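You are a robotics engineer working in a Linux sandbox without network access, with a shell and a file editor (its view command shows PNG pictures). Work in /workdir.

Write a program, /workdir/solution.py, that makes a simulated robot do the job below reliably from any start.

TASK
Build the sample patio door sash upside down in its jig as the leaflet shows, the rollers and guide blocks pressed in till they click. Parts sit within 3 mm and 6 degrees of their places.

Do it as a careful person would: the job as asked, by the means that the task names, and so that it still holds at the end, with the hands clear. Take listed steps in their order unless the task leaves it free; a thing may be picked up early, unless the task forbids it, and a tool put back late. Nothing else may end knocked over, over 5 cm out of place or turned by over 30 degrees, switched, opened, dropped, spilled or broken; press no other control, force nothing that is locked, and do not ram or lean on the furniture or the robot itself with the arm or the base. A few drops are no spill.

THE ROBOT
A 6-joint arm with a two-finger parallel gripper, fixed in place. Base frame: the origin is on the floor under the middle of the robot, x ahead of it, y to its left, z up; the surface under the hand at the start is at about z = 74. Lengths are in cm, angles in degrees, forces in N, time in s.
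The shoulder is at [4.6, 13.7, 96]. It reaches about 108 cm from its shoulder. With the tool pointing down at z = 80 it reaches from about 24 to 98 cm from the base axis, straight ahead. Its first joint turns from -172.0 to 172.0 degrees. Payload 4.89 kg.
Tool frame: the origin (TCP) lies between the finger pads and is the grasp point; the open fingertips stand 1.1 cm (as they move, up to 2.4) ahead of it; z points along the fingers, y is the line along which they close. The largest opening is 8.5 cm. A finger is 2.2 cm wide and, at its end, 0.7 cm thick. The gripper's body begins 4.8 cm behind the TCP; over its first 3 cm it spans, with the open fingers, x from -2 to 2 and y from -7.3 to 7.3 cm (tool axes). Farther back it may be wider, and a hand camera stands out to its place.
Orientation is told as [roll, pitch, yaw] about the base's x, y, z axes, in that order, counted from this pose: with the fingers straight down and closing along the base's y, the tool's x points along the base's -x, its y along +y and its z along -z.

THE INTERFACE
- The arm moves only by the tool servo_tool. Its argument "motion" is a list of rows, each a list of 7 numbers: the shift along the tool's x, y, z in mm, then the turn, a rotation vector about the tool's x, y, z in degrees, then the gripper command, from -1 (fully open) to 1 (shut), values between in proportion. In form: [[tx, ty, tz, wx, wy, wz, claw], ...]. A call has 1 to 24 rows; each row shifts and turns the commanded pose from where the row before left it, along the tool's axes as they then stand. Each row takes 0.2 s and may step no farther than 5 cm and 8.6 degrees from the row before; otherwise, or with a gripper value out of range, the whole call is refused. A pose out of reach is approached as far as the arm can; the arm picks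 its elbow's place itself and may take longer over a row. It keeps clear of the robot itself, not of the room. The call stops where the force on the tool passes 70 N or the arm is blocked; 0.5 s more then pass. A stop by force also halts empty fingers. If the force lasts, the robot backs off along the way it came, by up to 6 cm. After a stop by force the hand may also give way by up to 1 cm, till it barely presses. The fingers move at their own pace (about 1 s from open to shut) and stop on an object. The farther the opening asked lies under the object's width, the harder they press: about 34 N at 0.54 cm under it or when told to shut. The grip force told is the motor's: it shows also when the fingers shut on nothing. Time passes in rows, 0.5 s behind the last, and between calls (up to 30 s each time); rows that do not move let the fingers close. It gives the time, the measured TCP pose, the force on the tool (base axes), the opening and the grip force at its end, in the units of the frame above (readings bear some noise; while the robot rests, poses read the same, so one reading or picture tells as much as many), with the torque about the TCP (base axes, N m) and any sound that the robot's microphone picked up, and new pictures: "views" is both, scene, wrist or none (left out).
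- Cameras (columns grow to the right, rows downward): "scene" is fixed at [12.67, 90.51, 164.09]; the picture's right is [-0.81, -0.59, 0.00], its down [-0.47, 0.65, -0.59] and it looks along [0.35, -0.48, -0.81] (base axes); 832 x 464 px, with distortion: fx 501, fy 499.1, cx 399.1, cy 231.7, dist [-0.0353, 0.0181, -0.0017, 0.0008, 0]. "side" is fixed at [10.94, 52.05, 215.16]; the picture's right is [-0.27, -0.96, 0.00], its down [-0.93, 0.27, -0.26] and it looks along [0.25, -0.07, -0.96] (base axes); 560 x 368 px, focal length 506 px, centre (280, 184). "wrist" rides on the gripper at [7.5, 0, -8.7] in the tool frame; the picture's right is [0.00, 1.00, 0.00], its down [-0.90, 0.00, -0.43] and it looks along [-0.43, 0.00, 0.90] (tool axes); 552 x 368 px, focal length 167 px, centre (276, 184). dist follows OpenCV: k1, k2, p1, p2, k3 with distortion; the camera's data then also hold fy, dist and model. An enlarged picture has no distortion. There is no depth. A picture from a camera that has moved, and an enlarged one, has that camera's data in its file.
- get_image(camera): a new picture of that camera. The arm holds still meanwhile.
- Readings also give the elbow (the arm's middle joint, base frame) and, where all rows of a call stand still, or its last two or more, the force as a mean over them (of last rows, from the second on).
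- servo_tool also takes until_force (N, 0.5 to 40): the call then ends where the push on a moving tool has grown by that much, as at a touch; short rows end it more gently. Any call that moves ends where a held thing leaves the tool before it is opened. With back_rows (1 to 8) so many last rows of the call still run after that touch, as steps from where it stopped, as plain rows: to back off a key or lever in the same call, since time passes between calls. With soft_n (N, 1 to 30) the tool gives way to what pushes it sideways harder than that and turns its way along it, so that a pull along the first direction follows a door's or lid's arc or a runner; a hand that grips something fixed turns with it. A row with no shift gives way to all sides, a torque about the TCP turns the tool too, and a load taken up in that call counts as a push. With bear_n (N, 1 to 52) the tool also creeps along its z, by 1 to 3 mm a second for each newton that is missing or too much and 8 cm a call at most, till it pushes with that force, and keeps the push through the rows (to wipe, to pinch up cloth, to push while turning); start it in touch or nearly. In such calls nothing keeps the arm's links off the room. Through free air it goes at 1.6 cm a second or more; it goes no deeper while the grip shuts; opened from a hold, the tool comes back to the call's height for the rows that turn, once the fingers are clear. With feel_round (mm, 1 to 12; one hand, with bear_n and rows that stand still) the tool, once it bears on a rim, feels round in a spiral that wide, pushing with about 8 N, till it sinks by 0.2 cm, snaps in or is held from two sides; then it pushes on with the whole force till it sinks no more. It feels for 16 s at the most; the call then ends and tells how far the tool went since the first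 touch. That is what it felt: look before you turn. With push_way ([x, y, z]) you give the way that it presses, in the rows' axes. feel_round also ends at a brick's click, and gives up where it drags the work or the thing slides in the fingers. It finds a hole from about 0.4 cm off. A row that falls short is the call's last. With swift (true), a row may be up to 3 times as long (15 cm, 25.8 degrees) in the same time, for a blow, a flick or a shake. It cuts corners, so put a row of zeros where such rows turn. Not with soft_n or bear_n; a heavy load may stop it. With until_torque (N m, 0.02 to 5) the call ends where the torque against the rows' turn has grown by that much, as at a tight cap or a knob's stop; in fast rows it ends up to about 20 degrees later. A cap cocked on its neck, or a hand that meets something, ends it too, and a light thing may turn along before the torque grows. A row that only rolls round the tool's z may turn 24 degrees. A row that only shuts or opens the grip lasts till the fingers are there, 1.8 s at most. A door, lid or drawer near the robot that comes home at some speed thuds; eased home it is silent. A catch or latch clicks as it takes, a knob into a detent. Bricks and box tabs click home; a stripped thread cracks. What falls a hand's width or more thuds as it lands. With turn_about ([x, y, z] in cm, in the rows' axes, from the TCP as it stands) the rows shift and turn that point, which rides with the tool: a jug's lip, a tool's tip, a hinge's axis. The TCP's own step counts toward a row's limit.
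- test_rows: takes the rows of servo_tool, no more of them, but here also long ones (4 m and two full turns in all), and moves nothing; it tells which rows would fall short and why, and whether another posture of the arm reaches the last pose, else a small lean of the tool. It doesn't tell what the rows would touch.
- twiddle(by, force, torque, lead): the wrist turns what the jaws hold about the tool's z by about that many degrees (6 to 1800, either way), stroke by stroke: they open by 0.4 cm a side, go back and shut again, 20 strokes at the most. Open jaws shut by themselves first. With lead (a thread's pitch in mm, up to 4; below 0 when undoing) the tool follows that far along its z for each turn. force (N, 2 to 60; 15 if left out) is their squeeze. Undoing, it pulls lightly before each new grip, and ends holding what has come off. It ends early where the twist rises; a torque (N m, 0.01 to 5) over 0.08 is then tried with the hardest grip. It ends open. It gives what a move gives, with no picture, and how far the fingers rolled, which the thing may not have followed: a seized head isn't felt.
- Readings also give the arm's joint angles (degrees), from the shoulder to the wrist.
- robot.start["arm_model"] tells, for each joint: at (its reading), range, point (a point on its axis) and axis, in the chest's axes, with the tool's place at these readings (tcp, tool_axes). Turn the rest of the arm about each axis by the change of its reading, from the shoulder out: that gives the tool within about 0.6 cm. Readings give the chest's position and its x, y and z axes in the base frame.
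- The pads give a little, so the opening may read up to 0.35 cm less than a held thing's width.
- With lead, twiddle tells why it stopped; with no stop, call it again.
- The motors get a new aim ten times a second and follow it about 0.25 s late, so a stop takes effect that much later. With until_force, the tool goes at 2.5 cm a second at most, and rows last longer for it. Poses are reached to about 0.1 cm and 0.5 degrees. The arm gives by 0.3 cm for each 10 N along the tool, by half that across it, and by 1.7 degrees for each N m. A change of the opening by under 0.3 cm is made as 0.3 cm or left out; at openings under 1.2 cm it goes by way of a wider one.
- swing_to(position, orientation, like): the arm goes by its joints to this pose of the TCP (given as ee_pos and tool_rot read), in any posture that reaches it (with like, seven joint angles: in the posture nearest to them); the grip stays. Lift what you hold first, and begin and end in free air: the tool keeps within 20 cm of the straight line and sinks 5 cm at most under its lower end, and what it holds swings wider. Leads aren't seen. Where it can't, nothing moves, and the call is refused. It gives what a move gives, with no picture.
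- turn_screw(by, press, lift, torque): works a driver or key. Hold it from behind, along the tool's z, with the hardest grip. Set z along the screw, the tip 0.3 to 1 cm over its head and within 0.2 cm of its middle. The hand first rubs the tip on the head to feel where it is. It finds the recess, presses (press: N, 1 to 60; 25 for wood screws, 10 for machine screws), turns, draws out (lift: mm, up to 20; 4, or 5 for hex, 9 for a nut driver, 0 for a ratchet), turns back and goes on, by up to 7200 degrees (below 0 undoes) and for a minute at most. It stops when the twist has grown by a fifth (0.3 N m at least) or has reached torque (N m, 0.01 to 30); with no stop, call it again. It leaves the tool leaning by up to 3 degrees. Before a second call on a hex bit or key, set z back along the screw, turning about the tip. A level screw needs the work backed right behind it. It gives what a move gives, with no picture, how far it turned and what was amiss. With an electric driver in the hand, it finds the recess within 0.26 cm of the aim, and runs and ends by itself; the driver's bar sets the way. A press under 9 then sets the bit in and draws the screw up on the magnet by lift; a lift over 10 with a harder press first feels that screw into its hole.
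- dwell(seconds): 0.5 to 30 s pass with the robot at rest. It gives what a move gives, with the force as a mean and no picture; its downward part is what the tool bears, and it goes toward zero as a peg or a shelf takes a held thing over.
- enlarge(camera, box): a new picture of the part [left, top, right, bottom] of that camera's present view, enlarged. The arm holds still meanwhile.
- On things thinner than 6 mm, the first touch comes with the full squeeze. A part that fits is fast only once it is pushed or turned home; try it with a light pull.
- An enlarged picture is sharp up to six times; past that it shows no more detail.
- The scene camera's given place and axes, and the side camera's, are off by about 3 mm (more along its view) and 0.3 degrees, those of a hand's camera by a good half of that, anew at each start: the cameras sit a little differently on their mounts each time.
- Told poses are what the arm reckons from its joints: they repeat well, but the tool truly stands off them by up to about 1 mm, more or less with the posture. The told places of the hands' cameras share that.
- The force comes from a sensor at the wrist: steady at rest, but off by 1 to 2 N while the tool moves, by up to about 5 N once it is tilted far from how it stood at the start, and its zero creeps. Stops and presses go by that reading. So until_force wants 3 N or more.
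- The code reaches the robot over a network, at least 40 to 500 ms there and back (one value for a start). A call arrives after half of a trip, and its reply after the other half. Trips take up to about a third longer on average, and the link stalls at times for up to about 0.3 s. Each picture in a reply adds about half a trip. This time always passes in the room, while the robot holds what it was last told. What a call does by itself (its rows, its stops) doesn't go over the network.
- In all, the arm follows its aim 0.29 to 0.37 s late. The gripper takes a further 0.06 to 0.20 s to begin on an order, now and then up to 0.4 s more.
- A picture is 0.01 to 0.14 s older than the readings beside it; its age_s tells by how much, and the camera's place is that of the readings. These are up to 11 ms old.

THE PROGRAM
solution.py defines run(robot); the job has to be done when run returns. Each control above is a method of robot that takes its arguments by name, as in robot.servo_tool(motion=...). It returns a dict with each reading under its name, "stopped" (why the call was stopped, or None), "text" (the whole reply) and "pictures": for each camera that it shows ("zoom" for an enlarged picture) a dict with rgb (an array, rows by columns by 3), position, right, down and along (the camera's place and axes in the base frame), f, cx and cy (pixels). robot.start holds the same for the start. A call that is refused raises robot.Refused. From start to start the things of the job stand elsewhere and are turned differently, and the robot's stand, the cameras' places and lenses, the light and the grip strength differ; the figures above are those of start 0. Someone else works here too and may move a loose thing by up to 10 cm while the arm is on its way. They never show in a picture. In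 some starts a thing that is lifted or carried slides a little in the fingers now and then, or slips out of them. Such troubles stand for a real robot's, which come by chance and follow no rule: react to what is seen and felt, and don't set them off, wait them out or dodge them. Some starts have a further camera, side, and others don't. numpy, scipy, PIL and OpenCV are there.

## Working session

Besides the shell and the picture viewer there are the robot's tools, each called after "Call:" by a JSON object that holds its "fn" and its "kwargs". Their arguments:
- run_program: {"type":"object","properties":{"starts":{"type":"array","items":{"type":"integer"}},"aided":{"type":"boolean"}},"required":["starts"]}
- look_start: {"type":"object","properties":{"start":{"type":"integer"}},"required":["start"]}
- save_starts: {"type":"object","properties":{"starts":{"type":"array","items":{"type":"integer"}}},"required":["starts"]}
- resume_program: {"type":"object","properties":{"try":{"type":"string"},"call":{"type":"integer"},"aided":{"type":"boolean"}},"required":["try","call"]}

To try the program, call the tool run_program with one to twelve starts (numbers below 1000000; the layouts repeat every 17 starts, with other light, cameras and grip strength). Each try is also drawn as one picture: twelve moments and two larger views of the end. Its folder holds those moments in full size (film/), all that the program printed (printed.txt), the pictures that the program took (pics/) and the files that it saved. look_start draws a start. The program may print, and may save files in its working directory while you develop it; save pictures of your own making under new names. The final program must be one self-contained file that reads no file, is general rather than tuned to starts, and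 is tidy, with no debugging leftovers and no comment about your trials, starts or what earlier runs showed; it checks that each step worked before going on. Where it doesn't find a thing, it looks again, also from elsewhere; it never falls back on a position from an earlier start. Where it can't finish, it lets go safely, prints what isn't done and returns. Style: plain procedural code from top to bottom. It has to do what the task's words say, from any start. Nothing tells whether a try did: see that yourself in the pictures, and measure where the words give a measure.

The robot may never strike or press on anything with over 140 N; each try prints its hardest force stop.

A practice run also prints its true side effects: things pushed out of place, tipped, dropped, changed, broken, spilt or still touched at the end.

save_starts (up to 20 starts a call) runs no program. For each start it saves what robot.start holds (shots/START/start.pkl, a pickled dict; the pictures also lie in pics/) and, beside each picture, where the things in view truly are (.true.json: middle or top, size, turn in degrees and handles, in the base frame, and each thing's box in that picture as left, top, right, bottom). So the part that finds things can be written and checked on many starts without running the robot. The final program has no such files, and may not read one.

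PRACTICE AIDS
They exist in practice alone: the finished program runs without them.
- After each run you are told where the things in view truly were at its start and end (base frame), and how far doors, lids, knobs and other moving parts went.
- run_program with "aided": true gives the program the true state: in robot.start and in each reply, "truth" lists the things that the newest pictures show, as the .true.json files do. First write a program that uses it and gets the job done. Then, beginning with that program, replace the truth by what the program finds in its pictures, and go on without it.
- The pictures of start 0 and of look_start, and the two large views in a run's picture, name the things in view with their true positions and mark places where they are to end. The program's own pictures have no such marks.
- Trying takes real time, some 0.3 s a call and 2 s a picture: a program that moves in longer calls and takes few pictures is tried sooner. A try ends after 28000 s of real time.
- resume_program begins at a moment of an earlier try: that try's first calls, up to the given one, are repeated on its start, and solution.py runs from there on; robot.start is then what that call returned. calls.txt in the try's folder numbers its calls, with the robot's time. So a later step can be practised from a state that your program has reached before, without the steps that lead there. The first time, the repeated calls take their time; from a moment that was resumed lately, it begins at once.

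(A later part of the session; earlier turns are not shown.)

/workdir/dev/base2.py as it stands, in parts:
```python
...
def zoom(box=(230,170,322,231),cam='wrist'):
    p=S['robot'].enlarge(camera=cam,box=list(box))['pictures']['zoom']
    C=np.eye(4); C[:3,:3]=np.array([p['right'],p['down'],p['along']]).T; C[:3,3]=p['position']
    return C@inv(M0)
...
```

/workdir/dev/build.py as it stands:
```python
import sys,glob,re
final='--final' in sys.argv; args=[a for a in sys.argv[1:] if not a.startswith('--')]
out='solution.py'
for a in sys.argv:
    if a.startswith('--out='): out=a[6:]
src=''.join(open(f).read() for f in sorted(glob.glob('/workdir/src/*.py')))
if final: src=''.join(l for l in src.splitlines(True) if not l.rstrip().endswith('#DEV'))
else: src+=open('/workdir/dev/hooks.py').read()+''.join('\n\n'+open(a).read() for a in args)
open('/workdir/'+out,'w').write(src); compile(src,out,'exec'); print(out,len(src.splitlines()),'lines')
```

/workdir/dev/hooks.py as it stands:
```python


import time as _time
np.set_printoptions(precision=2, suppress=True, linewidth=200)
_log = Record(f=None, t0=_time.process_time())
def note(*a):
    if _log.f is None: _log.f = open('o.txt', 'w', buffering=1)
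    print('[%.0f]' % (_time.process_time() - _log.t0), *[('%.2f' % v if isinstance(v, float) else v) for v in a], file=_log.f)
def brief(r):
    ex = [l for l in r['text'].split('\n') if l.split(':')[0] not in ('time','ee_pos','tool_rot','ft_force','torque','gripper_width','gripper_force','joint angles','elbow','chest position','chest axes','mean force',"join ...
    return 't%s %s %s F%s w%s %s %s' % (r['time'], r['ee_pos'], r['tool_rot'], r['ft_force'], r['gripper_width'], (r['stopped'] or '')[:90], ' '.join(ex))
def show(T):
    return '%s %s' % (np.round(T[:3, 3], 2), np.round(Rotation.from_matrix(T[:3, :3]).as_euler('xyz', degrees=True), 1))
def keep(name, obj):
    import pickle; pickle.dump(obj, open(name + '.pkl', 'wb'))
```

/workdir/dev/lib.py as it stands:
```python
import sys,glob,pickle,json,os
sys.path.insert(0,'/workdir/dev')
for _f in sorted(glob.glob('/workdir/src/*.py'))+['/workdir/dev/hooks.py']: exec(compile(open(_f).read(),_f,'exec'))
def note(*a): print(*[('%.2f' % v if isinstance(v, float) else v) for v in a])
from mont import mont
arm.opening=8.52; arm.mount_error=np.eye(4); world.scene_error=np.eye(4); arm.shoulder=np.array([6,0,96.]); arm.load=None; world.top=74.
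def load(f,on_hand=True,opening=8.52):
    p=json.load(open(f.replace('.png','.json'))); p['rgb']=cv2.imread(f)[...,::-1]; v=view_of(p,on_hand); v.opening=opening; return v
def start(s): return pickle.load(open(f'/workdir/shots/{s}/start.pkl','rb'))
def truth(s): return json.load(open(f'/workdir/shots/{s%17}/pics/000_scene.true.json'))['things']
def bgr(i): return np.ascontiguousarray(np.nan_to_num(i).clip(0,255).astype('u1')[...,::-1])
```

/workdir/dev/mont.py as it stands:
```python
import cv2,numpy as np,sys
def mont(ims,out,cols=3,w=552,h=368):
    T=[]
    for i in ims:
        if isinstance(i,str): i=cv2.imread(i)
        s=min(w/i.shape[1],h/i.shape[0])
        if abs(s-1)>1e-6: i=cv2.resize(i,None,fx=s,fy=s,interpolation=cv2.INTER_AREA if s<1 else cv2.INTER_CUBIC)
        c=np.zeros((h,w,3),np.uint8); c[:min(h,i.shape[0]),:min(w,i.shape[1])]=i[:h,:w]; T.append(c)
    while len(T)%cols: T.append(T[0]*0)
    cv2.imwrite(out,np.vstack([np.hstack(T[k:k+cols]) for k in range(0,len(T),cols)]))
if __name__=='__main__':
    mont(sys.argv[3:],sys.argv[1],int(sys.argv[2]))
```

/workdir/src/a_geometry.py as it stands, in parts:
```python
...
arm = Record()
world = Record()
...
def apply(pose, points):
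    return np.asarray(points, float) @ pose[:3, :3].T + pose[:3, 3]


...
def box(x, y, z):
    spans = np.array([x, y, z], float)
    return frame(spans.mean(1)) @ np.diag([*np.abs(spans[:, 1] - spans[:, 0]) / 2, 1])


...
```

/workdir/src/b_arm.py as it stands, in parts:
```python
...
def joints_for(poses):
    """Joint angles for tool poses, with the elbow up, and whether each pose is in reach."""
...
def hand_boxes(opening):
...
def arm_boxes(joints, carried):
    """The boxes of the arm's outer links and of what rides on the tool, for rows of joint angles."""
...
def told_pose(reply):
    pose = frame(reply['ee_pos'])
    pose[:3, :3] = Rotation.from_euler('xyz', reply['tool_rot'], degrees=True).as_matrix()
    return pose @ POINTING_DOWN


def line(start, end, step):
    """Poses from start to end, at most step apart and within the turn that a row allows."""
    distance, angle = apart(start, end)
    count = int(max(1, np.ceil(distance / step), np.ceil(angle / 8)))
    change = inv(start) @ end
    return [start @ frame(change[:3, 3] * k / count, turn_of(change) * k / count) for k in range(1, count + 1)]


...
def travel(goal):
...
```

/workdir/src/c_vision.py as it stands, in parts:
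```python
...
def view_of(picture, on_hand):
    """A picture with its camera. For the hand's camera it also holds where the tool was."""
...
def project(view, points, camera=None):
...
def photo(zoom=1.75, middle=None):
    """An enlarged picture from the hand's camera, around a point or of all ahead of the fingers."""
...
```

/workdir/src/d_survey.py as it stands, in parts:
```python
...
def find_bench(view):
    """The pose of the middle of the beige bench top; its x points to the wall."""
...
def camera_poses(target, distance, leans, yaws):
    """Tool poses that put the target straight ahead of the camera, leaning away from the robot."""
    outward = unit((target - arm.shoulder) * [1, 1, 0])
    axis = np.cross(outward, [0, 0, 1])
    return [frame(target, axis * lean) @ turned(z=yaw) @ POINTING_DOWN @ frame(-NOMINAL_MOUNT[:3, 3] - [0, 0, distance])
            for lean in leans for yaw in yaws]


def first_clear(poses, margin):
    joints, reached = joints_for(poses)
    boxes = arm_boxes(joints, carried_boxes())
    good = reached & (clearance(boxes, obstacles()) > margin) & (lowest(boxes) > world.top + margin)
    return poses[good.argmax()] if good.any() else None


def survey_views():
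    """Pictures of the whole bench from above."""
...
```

View /workdir/pics/m1.png

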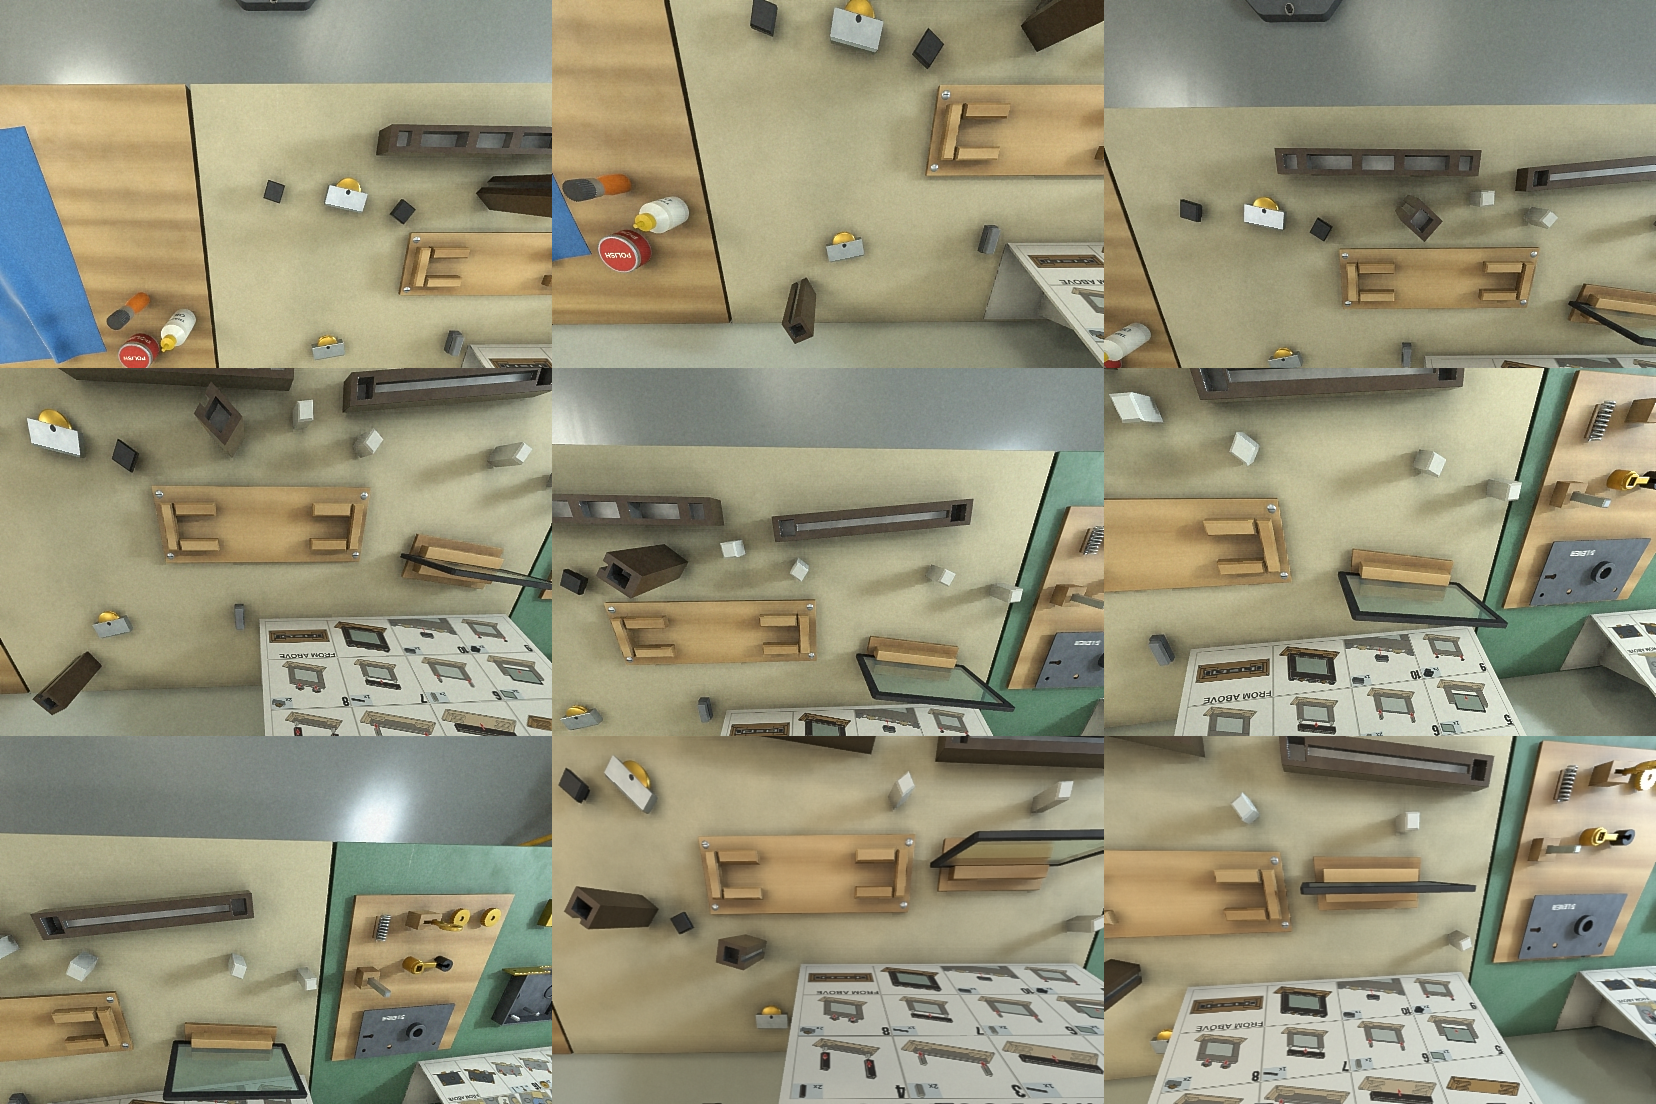

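```bash
cd /workdir; sed -i 's/spots = \[(-12, -32).*/spots = [(-6, -33), (9, -25), (-7, -9), (7, -1), (-6, 15), (4, 27), (-6, 35)]/' src/d_survey.py
cat > dev/m_survey.py <<'E'
def run(the_robot):
    global robot
    robot=the_robot; st=robot.start
    arm.reply=st; arm.aim=told_pose(st); arm.claw=-1.; arm.opening=8.52; arm.load=None; arm.mount_error=np.eye(4); arm.shoulder=np.array([6,0,96.])
    world.top=74.; world.scene_error=np.eye(4); world.things=[]
    sv=view_of(st['pictures']['scene'],False)
    world.bench=find_bench(sv)
    world.keep_out=world.bench@np.array([box((22,60),(-200,200),(-74,150)),box((10,24),(-5,100),(0,15)),box((14,24),(-5,100),(0,31)),box((-24,24),(-100,100),(0,15))])
    V=survey_views()
    J=apply(world.bench,(-3.5,0,1))
    for yaw in (-110,-20,70,160):
        pose=first_clear([p for lean in range(0,50,5) for far in (28,32,36,40) for p in camera_poses(J,far,[lean],[yaw])],3)
        if pose is not None:
            travel(pose); V.append(photo())
    c=project(sv,apply(arm.aim,(0,0,-12))); robot.enlarge(camera='scene',box=[int(v) for v in (*c-(180,100),*c+(180,100))])
    keep('aim',(V[-1].tool,arm.reply['joint angles']))
E
python3 dev/build.py dev/m_survey.py
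```

```text
solution.py 463 lines
```

Call:
{"fn": "run_program", "kwargs": {"starts": [17,1,2,3,5,6,9,11,12,13,32]}}

```text
start 17: the program ran to its end; ended at 28 s after 23 calls; force stops 0; side effects: none; picture: runs/013_start17/film.png
truly, at the start (base frame, cm): head rail middle [46.0, 69.7, 75.6], turned -92.0 degrees; corner peg middle [51.1, 71.7, 76.5], turned 2.0 degrees; corner peg middle [50.3, 53.8, 76.5], turned 32.0 degrees; corner peg middle [41.0, 56.9, 76.5], turned -129.0 degrees; corner peg middle [64.7, 80.7, 76.5], turned 114.0 degrees; sash stile middle [62.5, 19.0, 80.0], turned -43.0 degrees; sash stile middle [67.4, 34.1, 80.0], turned 73.0 degrees; acrylic pane middle [57.2, 67.4, 81.5], turned -90.0 degrees; roller rail middle [43.3, 39.2, 76.2], turned -97.0 degrees; dust seal middle [43.3, 3.6, 75.2], turned -63.0 degrees; sash roller middle [48.5, 21.9, 74.7], turned -135.0 degrees; guide block middle [64.1, 24.6, 75.1], turned 112.0 degrees; sash roller middle [78.2, 35.8, 74.7], turned -90.0 degrees; guide block middle [49.2, 15.1, 75.1], turned 136.0 degrees; oil bottle middle [67.0, -4.3, 78.9], turned -90.0 degrees; track brush middle [63.7, -10.3, 78.3], turned -90.0 degrees
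truly, at the end (base frame, cm): head rail middle [46.0, 69.7, 75.6], turned -92.0 degrees; corner peg middle [51.1, 71.7, 76.5], turned 2.0 degrees; corner peg middle [50.3, 53.8, 76.5], turned 32.0 degrees; corner peg middle [41.0, 56.9, 76.5], turned -129.0 degrees; corner peg middle [64.7, 80.7, 76.5], turned 114.0 degrees; sash stile middle [62.5, 19.0, 80.0], turned -43.0 degrees; sash stile middle [67.4, 34.1, 80.0], turned 73.0 degrees; acrylic pane middle [57.2, 67.4, 81.5], turned -90.0 degrees; roller rail middle [43.3, 39.2, 76.2], turned -97.0 degrees; dust seal middle [43.3, 3.6, 75.2], turned -63.0 degrees; sash roller middle [48.5, 21.9, 74.7], turned -135.0 degrees; guide block middle [64.1, 24.6, 75.1], turned 112.0 degrees; sash roller middle [78.2, 35.8, 74.7], turned -90.0 degrees; guide block middle [49.2, 15.1, 75.1], turned 136.0 degrees; pane holder middle [57.4, 67.4, 75.5], turned -90.0 degrees; leaflet middle [76.4, 61.9, 88.7], turned -90.0 degrees

start 1: the program ran to its end; ended at 33 s after 23 calls; force stops 0; side effects: none; picture: runs/013_start1/film.png
truly, at the start (base frame, cm): head rail middle [50.6, 76.7, 75.6], turned 83.0 degrees; corner peg middle [45.0, 73.8, 76.5], turned -115.0 degrees; corner peg middle [57.5, 78.8, 76.5], turned 100.0 degrees; corner peg middle [45.3, 49.3, 76.5], turned -143.0 degrees; corner peg middle [53.1, 40.8, 76.5], turned 173.0 degrees; sash stile middle [50.4, 47.7, 80.0], turned 116.0 degrees; sash stile middle [70.0, 20.8, 80.0], turned 102.0 degrees; acrylic pane middle [64.1, 74.6, 81.5], turned -94.0 degrees; roller rail middle [44.1, 34.3, 76.2], turned -95.0 degrees; dust seal middle [78.2, 17.5, 75.2], turned -78.0 degrees; sash roller middle [49.4, 16.3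, 74.7], turned 65.0 degrees; guide block middle [73.5, 36.6, 75.1], turned 131.0 degrees; sash roller middle [57.1, 17.3, 74.7], turned -7.0 degrees; guide block middle [58.2, 26.1, 75.1], turned 56.0 degrees
truly, at the end (base frame, cm): head rail middle [50.6, 76.7, 75.6], turned 83.0 degrees; corner peg middle [45.0, 73.8, 76.5], turned -115.0 degrees; corner peg middle [57.5, 78.8, 76.5], turned 100.0 degrees; corner peg middle [45.3, 49.3, 76.5], turned -143.0 degrees; corner peg middle [53.1, 40.8, 76.5], turned 173.0 degrees; sash stile middle [50.4, 47.7, 80.0], turned 116.0 degrees; sash stile middle [70.0, 20.8, 80.0], turned 102.0 degrees; acrylic pane middle [64.1, 74.6, 81.5], turned -94.0 degrees; roller rail middle [44.1, 34.3, 76.2], turned -95.0 degrees; dust seal middle [78.2, 17.5, 75.2], turned -78.0 degrees; sash roller middle [49.4, 16.3, 74.7], turned 65.0 degrees; guide block middle [73.5, 36.6, 75.1], turned 131.0 degrees; sash roller middle [57.1, 17.3, 74.7], turned -7.0 degrees; guide block middle [58.2, 26.1, 75.1], turned 56.0 degrees; leaflet middle [76.1, 64.2, 88.7], turned -91.0 degrees; pane holder middle [64.3, 74.6, 75.5], turned -94.0 degrees

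start 2: the program crashed; ended at 30 s after 23 calls; force stops 0; side effects: none; picture: runs/013_start2/film.png
truly, at the start (base frame, cm): head rail middle [49.1, 61.5, 75.6], turned -95.0 degrees; corner peg middle [55.2, 72.3, 76.5], turned 9.0 degrees; corner peg middle [54.3, 58.7, 76.5], turned 31.0 degrees; corner peg middle [63.0, 56.3, 76.5], turned 113.0 degrees; corner peg middle [72.2, 71.6, 76.5], turned -40.0 degrees; sash stile middle [53.8, 13.1, 80.0], turned -12.0 degrees; sash stile middle [71.7, 31.4, 80.0], turned -172.0 degrees; acrylic pane middle [70.4, 60.0, 81.5], turned -80.0 degrees; roller rail middle [51.9, 32.7, 76.2], turned -81.0 degrees; dust seal middle [59.1, -5.5, 75.2], turned -7.0 degrees; sash roller middle [79.4, 5.3, 74.7], turned 124.0 degrees; guide block middle [59.1, 3.0, 75.1], turned -162.0 degrees; sash roller middle [72.8, 25.7, 74.7], turned 7.0 degrees; guide block middle [74.1, 16.1, 75.1], turned -135.0 degrees
truly, at the end (base frame, cm): head rail middle [49.1, 61.5, 75.6], turned -95.0 degrees; corner peg middle [55.2, 72.3, 76.5], turned 9.0 degrees; corner peg middle [54.3, 58.7, 76.5], turned 31.0 degrees; corner peg middle [63.0, 56.3, 76.5], turned 113.0 degrees; corner peg middle [72.2, 71.6, 76.5], turned -40.0 degrees; sash stile middle [53.8, 13.1, 80.0], turned -12.0 degrees; sash stile middle [71.7, 31.4, 80.0], turned -172.0 degrees; acrylic pane middle [70.4, 60.0, 81.5], turned -80.0 degrees; roller rail middle [51.9, 32.7, 76.2], turned -81.0 degrees; dust seal middle [59.1, -5.5, 75.2], turned -7.0 degrees; sash roller middle [79.4, 5.3, 74.7], turned 124.0 degrees; guide block middle [59.1, 3.0, 75.1], turned -162.0 degrees; sash roller middle [72.8, 25.7, 74.7], turned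 7.0 degrees; guide block middle [74.1, 16.1, 75.1], turned -135.0 degrees; leaflet middle [82.9, 52.5, 88.7], turned -90.0 degrees; pane holder middle [70.7, 60.0, 75.5], turned -80.0 degrees
Traceback (most recent call last):
  File "solution.py", line 462, in run
    c=project(sv,apply(arm.aim,(0,0,-12))); robot.enlarge(camera='scene',box=[int(v) for v in (*c-(180,100),*c+(180,100))])
                                            ~~~~~~~~~~~~~^^^^^^^^^^^^^^^^^^^^^^^^^^^^^^^^^^^^^^^^^^^^^^^^^^^^^^^^^^^^^^^^^^
Refused: -1 is not a number from 0 to 464

start 3: the program ran to its end; ended at 29 s after 23 calls; force stops 0; side effects: none; picture: runs/013_start3/film.png
truly, at the start (base frame, cm): head rail middle [58.8, 56.7, 75.6], turned 114.0 degrees; corner peg middle [70.7, 63.6, 76.5], turned -122.0 degrees; corner peg middle [71.5, 55.5, 76.5], turned 103.0 degrees; corner peg middle [83.6, 52.6, 76.5], turned -9.0 degrees; corner peg middle [53.5, 39.1, 76.5], turned -105.0 degrees; sash stile middle [68.5, 8.3, 80.0], turned 175.0 degrees; sash stile middle [69.9, 14.2, 80.0], turned -145.0 degrees; acrylic pane middle [78.6, 62.2, 81.5], turned -89.0 degrees; roller rail middle [60.2, 30.4, 76.2], turned -81.0 degrees; dust seal middle [91.7, 24.9, 75.2], turned -89.0 degrees; sash roller middle [68.9, -2.2, 74.7], turned -1.0 degrees; guide block middle [68.0, 21.8, 75.1], turned -170.0 degrees; sash roller middle [81.0, 12.1, 74.7], turned -113.0 degrees; guide block middle [59.9, 16.0, 75.1], turned -91.0 degrees
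truly, at the end (base frame, cm): head rail middle [58.8, 56.7, 75.6], turned 114.0 degrees; corner peg middle [70.7, 63.6, 76.5], turned -122.0 degrees; corner peg middle [71.5, 55.5, 76.5], turned 103.0 degrees; corner peg middle [83.6, 52.6, 76.5], turned -9.0 degrees; corner peg middle [53.5, 39.1, 76.5], turned -105.0 degrees; sash stile middle [68.5, 8.3, 80.0], turned 175.0 degrees; sash stile middle [69.9, 14.2, 80.0], turned -145.0 degrees; acrylic pane middle [78.6, 62.2, 81.5], turned -89.0 degrees; roller rail middle [60.2, 30.4, 76.2], turned -81.0 degrees; dust seal middle [91.7, 24.9, 75.2], turned -89.0 degrees; sash roller middle [68.9, -2.2, 74.7], turned -1.0 degrees; guide block middle [68.0, 21.8, 75.1], turned -170.0 degrees; sash roller middle [81.0, 12.1, 74.7], turned -113.0 degrees; guide block middle [59.9, 16.0, 75.1], turned -91.0 degrees; leaflet middle [93.0, 52.7, 88.7], turned -89.0 degrees; pane holder middle [78.9, 62.2, 75.5], turned -89.0 degrees

start 5: the program ran to its end; ended at 31 s after 23 calls; force stops 0; side effects: none; picture: runs/013_start5/film.png
truly, at the start (base frame, cm): head rail middle [61.8, 73.2, 75.6], turned -101.0 degrees; corner peg middle [55.6, 82.4, 76.5], turned 109.0 degrees; corner peg middle [81.6, 46.6, 76.5], turned -62.0 degrees; corner peg middle [65.9, 47.5, 76.5], turned 75.0 degrees; corner peg middle [69.6, 73.7, 76.5], turned 47.0 degrees; sash stile middle [89.2, 27.3, 80.0], turned 130.0 degrees; sash stile middle [77.2, 28.8, 80.0], turned 128.0 degrees; acrylic pane middle [78.9, 72.7, 81.5], turned -115.0 degrees; roller rail middle [60.5, 44.8, 76.2], turned -96.0 degrees; dust seal middle [81.9, 39.3, 75.2], turned -156.0 degrees; sash roller middle [68.0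, 13.0, 74.7], turned 34.0 degrees; guide block middle [66.2, 21.8, 75.1], turned -43.0 degrees; sash roller middle [59.3, 26.2, 74.7], turned 113.0 degrees; guide block middle [73.8, 20.9, 75.1], turned 26.0 degrees
truly, at the end (base frame, cm): head rail middle [61.8, 73.2, 75.6], turned -101.0 degrees; corner peg middle [55.6, 82.4, 76.5], turned 109.0 degrees; corner peg middle [81.6, 46.6, 76.5], turned -62.0 degrees; corner peg middle [65.9, 47.5, 76.5], turned 75.0 degrees; corner peg middle [69.6, 73.7, 76.5], turned 47.0 degrees; sash stile middle [89.2, 27.3, 80.0], turned 130.0 degrees; sash stile middle [77.2, 28.8, 80.0], turned 128.0 degrees; acrylic pane middle [78.9, 72.7, 81.5], turned -115.0 degrees; roller rail middle [60.5, 44.8, 76.2], turned -96.0 degrees; dust seal middle [81.9, 39.3, 75.2], turned -156.0 degrees; sash roller middle [68.0, 13.0, 74.7], turned 34.0 degrees; guide block middle [66.2, 21.8, 75.1], turned -43.0 degrees; sash roller middle [59.3, 26.2, 74.7], turned 113.0 degrees; guide block middle [73.8, 20.9, 75.1], turned 26.0 degrees; pane holder middle [79.1, 72.6, 75.5], turned -115.0 degrees; leaflet middle [93.2, 66.9, 88.7], turned -89.0 degrees

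start 6: the program ran to its end; ended at 28 s after 23 calls; force stops 0; side effects: none; picture: runs/013_start6/film.png
truly, at the start (base frame, cm): head rail middle [47.5, 74.9, 75.6], turned -84.0 degrees; corner peg middle [47.2, 60.1, 76.5], turned -117.0 degrees; corner peg middle [40.4, 77.6, 76.5], turned -114.0 degrees; corner peg middle [64.5, 59.1, 76.5], turned -169.0 degrees; corner peg middle [41.0, 42.3, 76.5], turned -74.0 degrees; sash stile middle [46.9, 9.2, 80.0], turned -61.0 degrees; sash stile middle [51.9, 31.1, 80.0], turned -68.0 degrees; acrylic pane middle [56.5, 67.0, 81.5], turned -70.0 degrees; roller rail middle [40.7, 58.0, 76.2], turned 83.0 degrees; dust seal middle [63.8, 9.3, 75.2], turned -57.0 degrees; sash roller middle [56.3, 19.6, 74.7], turned 113.0 degrees; guide block middle [65.9, 26.6, 75.1], turned -149.0 degrees; sash roller middle [69.3, 19.8, 74.7], turned -93.0 degrees; guide block middle [72.5, 34.4, 75.1], turned -122.0 degrees
truly, at the end (base frame, cm): head rail middle [47.5, 74.9, 75.6], turned -84.0 degrees; corner peg middle [47.2, 60.1, 76.5], turned -117.0 degrees; corner peg middle [40.4, 77.6, 76.5], turned -114.0 degrees; corner peg middle [64.5, 59.1, 76.5], turned -169.0 degrees; corner peg middle [41.0, 42.3, 76.5], turned -74.0 degrees; sash stile middle [46.9, 9.2, 80.0], turned -61.0 degrees; sash stile middle [51.9, 31.1, 80.0], turned -68.0 degrees; acrylic pane middle [56.5, 67.0, 81.5], turned -70.0 degrees; roller rail middle [40.7, 58.0, 76.2], turned 83.0 degrees; dust seal middle [63.8, 9.3, 75.2], turned -57.0 degrees; sash roller middle [56.3, 19.6, 74.7], turned 113.0 degrees; guide block middle [65.9, 26.6, 75.1], turned -149.0 degrees; sash roller middle [69.3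, 19.8, 74.7], turned -93.0 degrees; guide block middle [72.5, 34.4, 75.1], turned -122.0 degrees; pane holder middle [56.8, 67.0, 75.5], turned -70.0 degrees; leaflet middle [76.0, 62.3, 88.7], turned -93.0 degrees

start 9: the program ran to its end; ended at 31 s after 23 calls; force stops 0; side effects: none; picture: runs/013_start9/film.png
truly, at the start (base frame, cm): head rail middle [48.4, 43.7, 75.6], turned 90.0 degrees; corner peg middle [58.8, 60.5, 76.5], turned -52.0 degrees; corner peg middle [55.2, 70.6, 76.5], turned 152.0 degrees; corner peg middle [49.4, 74.2, 76.5], turned 155.0 degrees; corner peg middle [54.2, 63.8, 76.5], turned 54.0 degrees; sash stile middle [69.4, 22.1, 80.0], turned -55.0 degrees; sash stile middle [66.3, 10.9, 80.0], turned -177.0 degrees; acrylic pane middle [66.0, 64.1, 81.5], turned -97.0 degrees; roller rail middle [53.6, 40.2, 76.2], turned -88.0 degrees; dust seal middle [76.6, 8.0, 75.2], turned -166.0 degrees; sash roller middle [56.0, 18.3, 74.7], turned -135.0 degrees; guide block middle [74.1, 14.4, 75.1], turned 106.0 degrees; sash roller middle [78.1, 26.3, 74.7], turned -130.0 degrees; guide block middle [53.7, 11.2, 75.1], turned 37.0 degrees; oil bottle middle [72.0, -9.3, 78.9], turned -90.0 degrees; track brush middle [68.7, -15.3, 78.3], turned -90.0 degrees
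truly, at the end (base frame, cm): head rail middle [48.4, 43.7, 75.6], turned 90.0 degrees; corner peg middle [58.8, 60.5, 76.5], turned -52.0 degrees; corner peg middle [55.2, 70.6, 76.5], turned 152.0 degrees; corner peg middle [49.4, 74.2, 76.5], turned 155.0 degrees; corner peg middle [54.2, 63.8, 76.5], turned 54.0 degrees; sash stile middle [69.4, 22.1, 80.0], turned -55.0 degrees; sash stile middle [66.3, 10.9, 80.0], turned -177.0 degrees; acrylic pane middle [66.0, 64.1, 81.5], turned -97.0 degrees; roller rail middle [53.6, 40.2, 76.2], turned -88.0 degrees; dust seal middle [76.6, 8.0, 75.2], turned -166.0 degrees; sash roller middle [56.0, 18.3, 74.7], turned -135.0 degrees; guide block middle [74.1, 14.4, 75.1], turned 106.0 degrees; sash roller middle [78.1, 26.3, 74.7], turned -130.0 degrees; guide block middle [53.7, 11.2, 75.1], turned 37.0 degrees; leaflet middle [81.7, 55.8, 88.7], turned -92.0 degrees; pane holder middle [66.2, 64.1, 75.5], turned -97.0 degrees

start 11: the program ran to its end; ended at 28 s after 23 calls; force stops 0; side effects: none; picture: runs/013_start11/film.png
truly, at the start (base frame, cm): head rail middle [54.1, 70.6, 75.6], turned -91.0 degrees; corner peg middle [66.6, 79.9, 76.5], turned 123.0 degrees; corner peg middle [77.1, 55.7, 76.5], turned 80.0 degrees; corner peg middle [49.3, 59.4, 76.5], turned -90.0 degrees; corner peg middle [71.9, 81.1, 76.5], turned 69.0 degrees; sash stile middle [61.6, 7.3, 80.0], turned 117.0 degrees; sash stile middle [90.8, 34.1, 80.0], turned 66.0 degrees; acrylic pane middle [63.6, 68.2, 81.5], turned -122.0 degrees; roller rail middle [55.7, 44.8, 76.2], turned -106.0 degrees; dust seal middle [56.2, 11.2, 75.2], turned 8.0 degrees; sash roller middle [70.9, 21.5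, 74.7], turned -61.0 degrees; guide block middle [62.1, 20.4, 75.1], turned -2.0 degrees; sash roller middle [81.0, 37.2, 74.7], turned 100.0 degrees; guide block middle [72.8, 15.5, 75.1], turned -70.0 degrees; oil bottle middle [77.0, -4.3, 78.9], turned -90.0 degrees; track brush middle [73.7, -10.3, 78.3], turned -90.0 degrees
truly, at the end (base frame, cm): head rail middle [54.1, 70.6, 75.6], turned -91.0 degrees; corner peg middle [66.6, 79.9, 76.5], turned 123.0 degrees; corner peg middle [77.1, 55.7, 76.5], turned 80.0 degrees; corner peg middle [49.3, 59.4, 76.5], turned -90.0 degrees; corner peg middle [71.9, 81.1, 76.5], turned 69.0 degrees; sash stile middle [61.6, 7.3, 80.0], turned 117.0 degrees; sash stile middle [90.8, 34.1, 80.0], turned 66.0 degrees; acrylic pane middle [63.6, 68.2, 81.5], turned -122.0 degrees; roller rail middle [55.7, 44.8, 76.2], turned -106.0 degrees; dust seal middle [56.2, 11.2, 75.2], turned 8.0 degrees; sash roller middle [70.9, 21.5, 74.7], turned -61.0 degrees; guide block middle [62.1, 20.4, 75.1], turned -2.0 degrees; sash roller middle [81.0, 37.2, 74.7], turned 100.0 degrees; guide block middle [72.8, 15.5, 75.1], turned -70.0 degrees; pane holder middle [63.8, 68.0, 75.5], turned -122.0 degrees; leaflet middle [87.7, 63.5, 88.7], turned -90.0 degrees

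start 12: the program ran to its end; ended at 29 s after 23 calls; force stops 0; side effects: none; picture: runs/013_start12/film.png
truly, at the start (base frame, cm): head rail middle [54.0, 65.6, 75.6], turned -93.0 degrees; corner peg middle [59.6, 61.0, 76.5], turned -40.0 degrees; corner peg middle [59.4, 41.0, 76.5], turned 33.0 degrees; corner peg middle [66.6, 52.7, 76.5], turned 156.0 degrees; corner peg middle [67.3, 72.3, 76.5], turned 27.0 degrees; sash stile middle [56.5, 34.0, 80.0], turned 103.0 degrees; sash stile middle [70.0, 14.3, 80.0], turned -66.0 degrees; acrylic pane middle [74.4, 62.7, 81.5], turned -90.0 degrees; roller rail middle [83.8, 24.7, 76.2], turned 47.0 degrees; dust seal middle [81.1, 5.5, 75.2], turned -47.0 degrees; sash roller middle [64.6, 3.8, 74.7], turned -41.0 degrees; guide block middle [56.9, 14.8, 75.1], turned 43.0 degrees; sash roller middle [50.3, 36.3, 74.7], turned 104.0 degrees; guide block middle [61.5, 11.8, 75.1], turned 162.0 degrees
truly, at the end (base frame, cm): head rail middle [54.0, 65.6, 75.6], turned -93.0 degrees; corner peg middle [59.6, 61.0, 76.5], turned -40.0 degrees; corner peg middle [59.4, 41.0, 76.5], turned 33.0 degrees; corner peg middle [66.6, 52.7, 76.5], turned 156.0 degrees; corner peg middle [67.3, 72.3, 76.5], turned 27.0 degrees; sash stile middle [56.5, 34.0, 80.0], turned 103.0 degrees; sash stile middle [70.0, 14.3, 80.0], turned -66.0 degrees; acrylic pane middle [74.4, 62.7, 81.5], turned -90.0 degrees; roller rail middle [83.8, 24.7, 76.2], turned 47.0 degrees; dust seal middle [81.1, 5.5, 75.2], turned -47.0 degrees; sash roller middle [64.6, 3.8, 74.7], turned -41.0 degrees; guide block middle [56.9, 14.8, 75.1], turned 43.0 degrees; sash roller middle [50.3, 36.3, 74.7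], turned 104.0 degrees; guide block middle [61.5, 11.8, 75.1], turned 162.0 degrees; leaflet middle [87.0, 57.4, 88.7], turned -92.0 degrees; pane holder middle [74.6, 62.7, 75.5], turned -90.0 degrees

start 13: the program ran to its end; ended at 29 s after 23 calls; force stops 0; side effects: none; picture: runs/013_start13/film.png
truly, at the start (base frame, cm): head rail middle [54.6, 71.9, 75.6], turned -90.0 degrees; corner peg middle [63.5, 65.4, 76.5], turned 13.0 degrees; corner peg middle [67.0, 70.2, 76.5], turned -156.0 degrees; corner peg middle [59.4, 77.8, 76.5], turned 119.0 degrees; corner peg middle [68.7, 65.5, 76.5], turned -152.0 degrees; sash stile middle [80.0, 16.6, 80.0], turned -86.0 degrees; sash stile middle [74.7, 51.5, 80.0], turned -105.0 degrees; acrylic pane middle [73.3, 79.5, 81.5], turned -89.0 degrees; roller rail middle [55.8, 41.4, 76.2], turned -98.0 degrees; dust seal middle [61.1, 24.2, 75.2], turned -98.0 degrees; sash roller middle [58.2, 16.7, 74.7], turned -174.0 degrees; guide block middle [72.2, 25.7, 75.1], turned 126.0 degrees; sash roller middle [86.5, 38.6, 74.7], turned 110.0 degrees; guide block middle [66.1, 30.4, 75.1], turned -156.0 degrees
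truly, at the end (base frame, cm): head rail middle [54.6, 71.9, 75.6], turned -90.0 degrees; corner peg middle [63.5, 65.4, 76.5], turned 13.0 degrees; corner peg middle [67.0, 70.2, 76.5], turned -156.0 degrees; corner peg middle [59.4, 77.8, 76.5], turned 119.0 degrees; corner peg middle [68.7, 65.5, 76.5], turned -152.0 degrees; sash stile middle [80.0, 16.6, 80.0], turned -86.0 degrees; sash stile middle [74.7, 51.5, 80.0], turned -105.0 degrees; acrylic pane middle [73.3, 79.5, 81.5], turned -89.0 degrees; roller rail middle [55.8, 41.4, 76.2], turned -98.0 degrees; dust seal middle [61.1, 24.2, 75.2], turned -98.0 degrees; sash roller middle [58.2, 16.7, 74.7], turned -174.0 degrees; guide block middle [72.2, 25.7, 75.1], turned 126.0 degrees; sash roller middle [86.5, 38.6, 74.7], turned 110.0 degrees; guide block middle [66.1, 30.4, 75.1], turned -156.0 degrees; leaflet middle [86.1, 67.5, 88.7], turned -92.0 degrees; pane holder middle [73.6, 79.5, 75.5], turned -89.0 degrees

start 32: the program ran to its end; ended at 30 s after 23 calls; force stops 0; side effects: none; picture: runs/013_start32/film.png
truly, at the start (base frame, cm): head rail middle [64.6, 53.3, 75.6], turned -86.0 degrees; corner peg middle [67.5, 36.8, 76.5], turned -174.0 degrees; corner peg middle [70.7, 62.5, 76.5], turned 157.0 degrees; corner peg middle [72.9, 71.9, 76.5], turned 4.0 degrees; corner peg middle [69.8, 44.6, 76.5], turned 144.0 degrees; sash stile middle [98.7, 2.3, 80.0], turned -154.0 degrees; sash stile middle [69.1, 28.3, 80.0], turned -130.0 degrees; acrylic pane middle [83.1, 61.0, 81.5], turned -98.0 degrees; roller rail middle [63.6, 24.1, 76.2], turned -91.0 degrees; dust seal middle [90.9, 28.3, 75.2], turned -1.0 degrees; sash roller middle [69.1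, 9.2, 74.7], turned -102.0 degrees; guide block middle [68.8, -0.1, 75.1], turned -17.0 degrees; sash roller middle [91.7, 8.4, 74.7], turned -79.0 degrees; guide block middle [71.2, 16.5, 75.1], turned -34.0 degrees
truly, at the end (base frame, cm): head rail middle [64.6, 53.3, 75.6], turned -86.0 degrees; corner peg middle [67.5, 36.8, 76.5], turned -174.0 degrees; corner peg middle [70.7, 62.5, 76.5], turned 157.0 degrees; corner peg middle [72.9, 71.9, 76.5], turned 4.0 degrees; corner peg middle [69.8, 44.6, 76.5], turned 144.0 degrees; sash stile middle [98.7, 2.3, 80.0], turned -154.0 degrees; sash stile middle [69.1, 28.3, 80.0], turned -130.0 degrees; acrylic pane middle [83.1, 61.0, 81.5], turned -98.0 degrees; roller rail middle [63.6, 24.1, 76.2], turned -91.0 degrees; dust seal middle [90.9, 28.3, 75.2], turned -1.0 degrees; sash roller middle [69.1, 9.2, 74.7], turned -102.0 degrees; guide block middle [68.8, -0.1, 75.1], turned -17.0 degrees; sash roller middle [91.7, 8.4, 74.7], turned -79.0 degrees; guide block middle [71.2, 16.5, 75.1], turned -34.0 degrees; leaflet middle [97.9, 52.5, 88.7], turned -90.0 degrees; pane holder middle [83.3, 61.0, 75.5], turned -98.0 degrees
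```

```bash
cd /workdir
cat > dev/t2.py <<'E'
exec(open('/workdir/dev/lib.py').read())
ims=[]
def drawbox(im,v,B,col=(0,0,255)):
    C=np.array(list(itertools.product((-1,1),repeat=3)),float); uv=project(v,apply(B,C))
    for i in range(8):
        for j in range(i):
            if np.abs(C[i]-C[j]).sum()==2: cv2.line(im,tuple((uv[i]*16).astype(int)),tuple((uv[j]*16).astype(int)),col,1,cv2.LINE_AA,4)
for s in (17,1,5,6,9,13):
    d=f'runs/013_start{s}'; f=sorted(glob.glob(d+'/pics/*zoom.png'))[-1]; v=load(f,False); T,j=pickle.load(open(d+'/aim.pkl','rb'))
    im=bgr(v.image)
    for B in arm_boxes(joints_for(T)[0],hand_boxes(8.52))[0]: drawbox(im,v,B)
    ims.append(im)
mont(ims,'pics/m1.png',2,832,464)
E
python3 dev/t2.py
```

```text
(no output)
```

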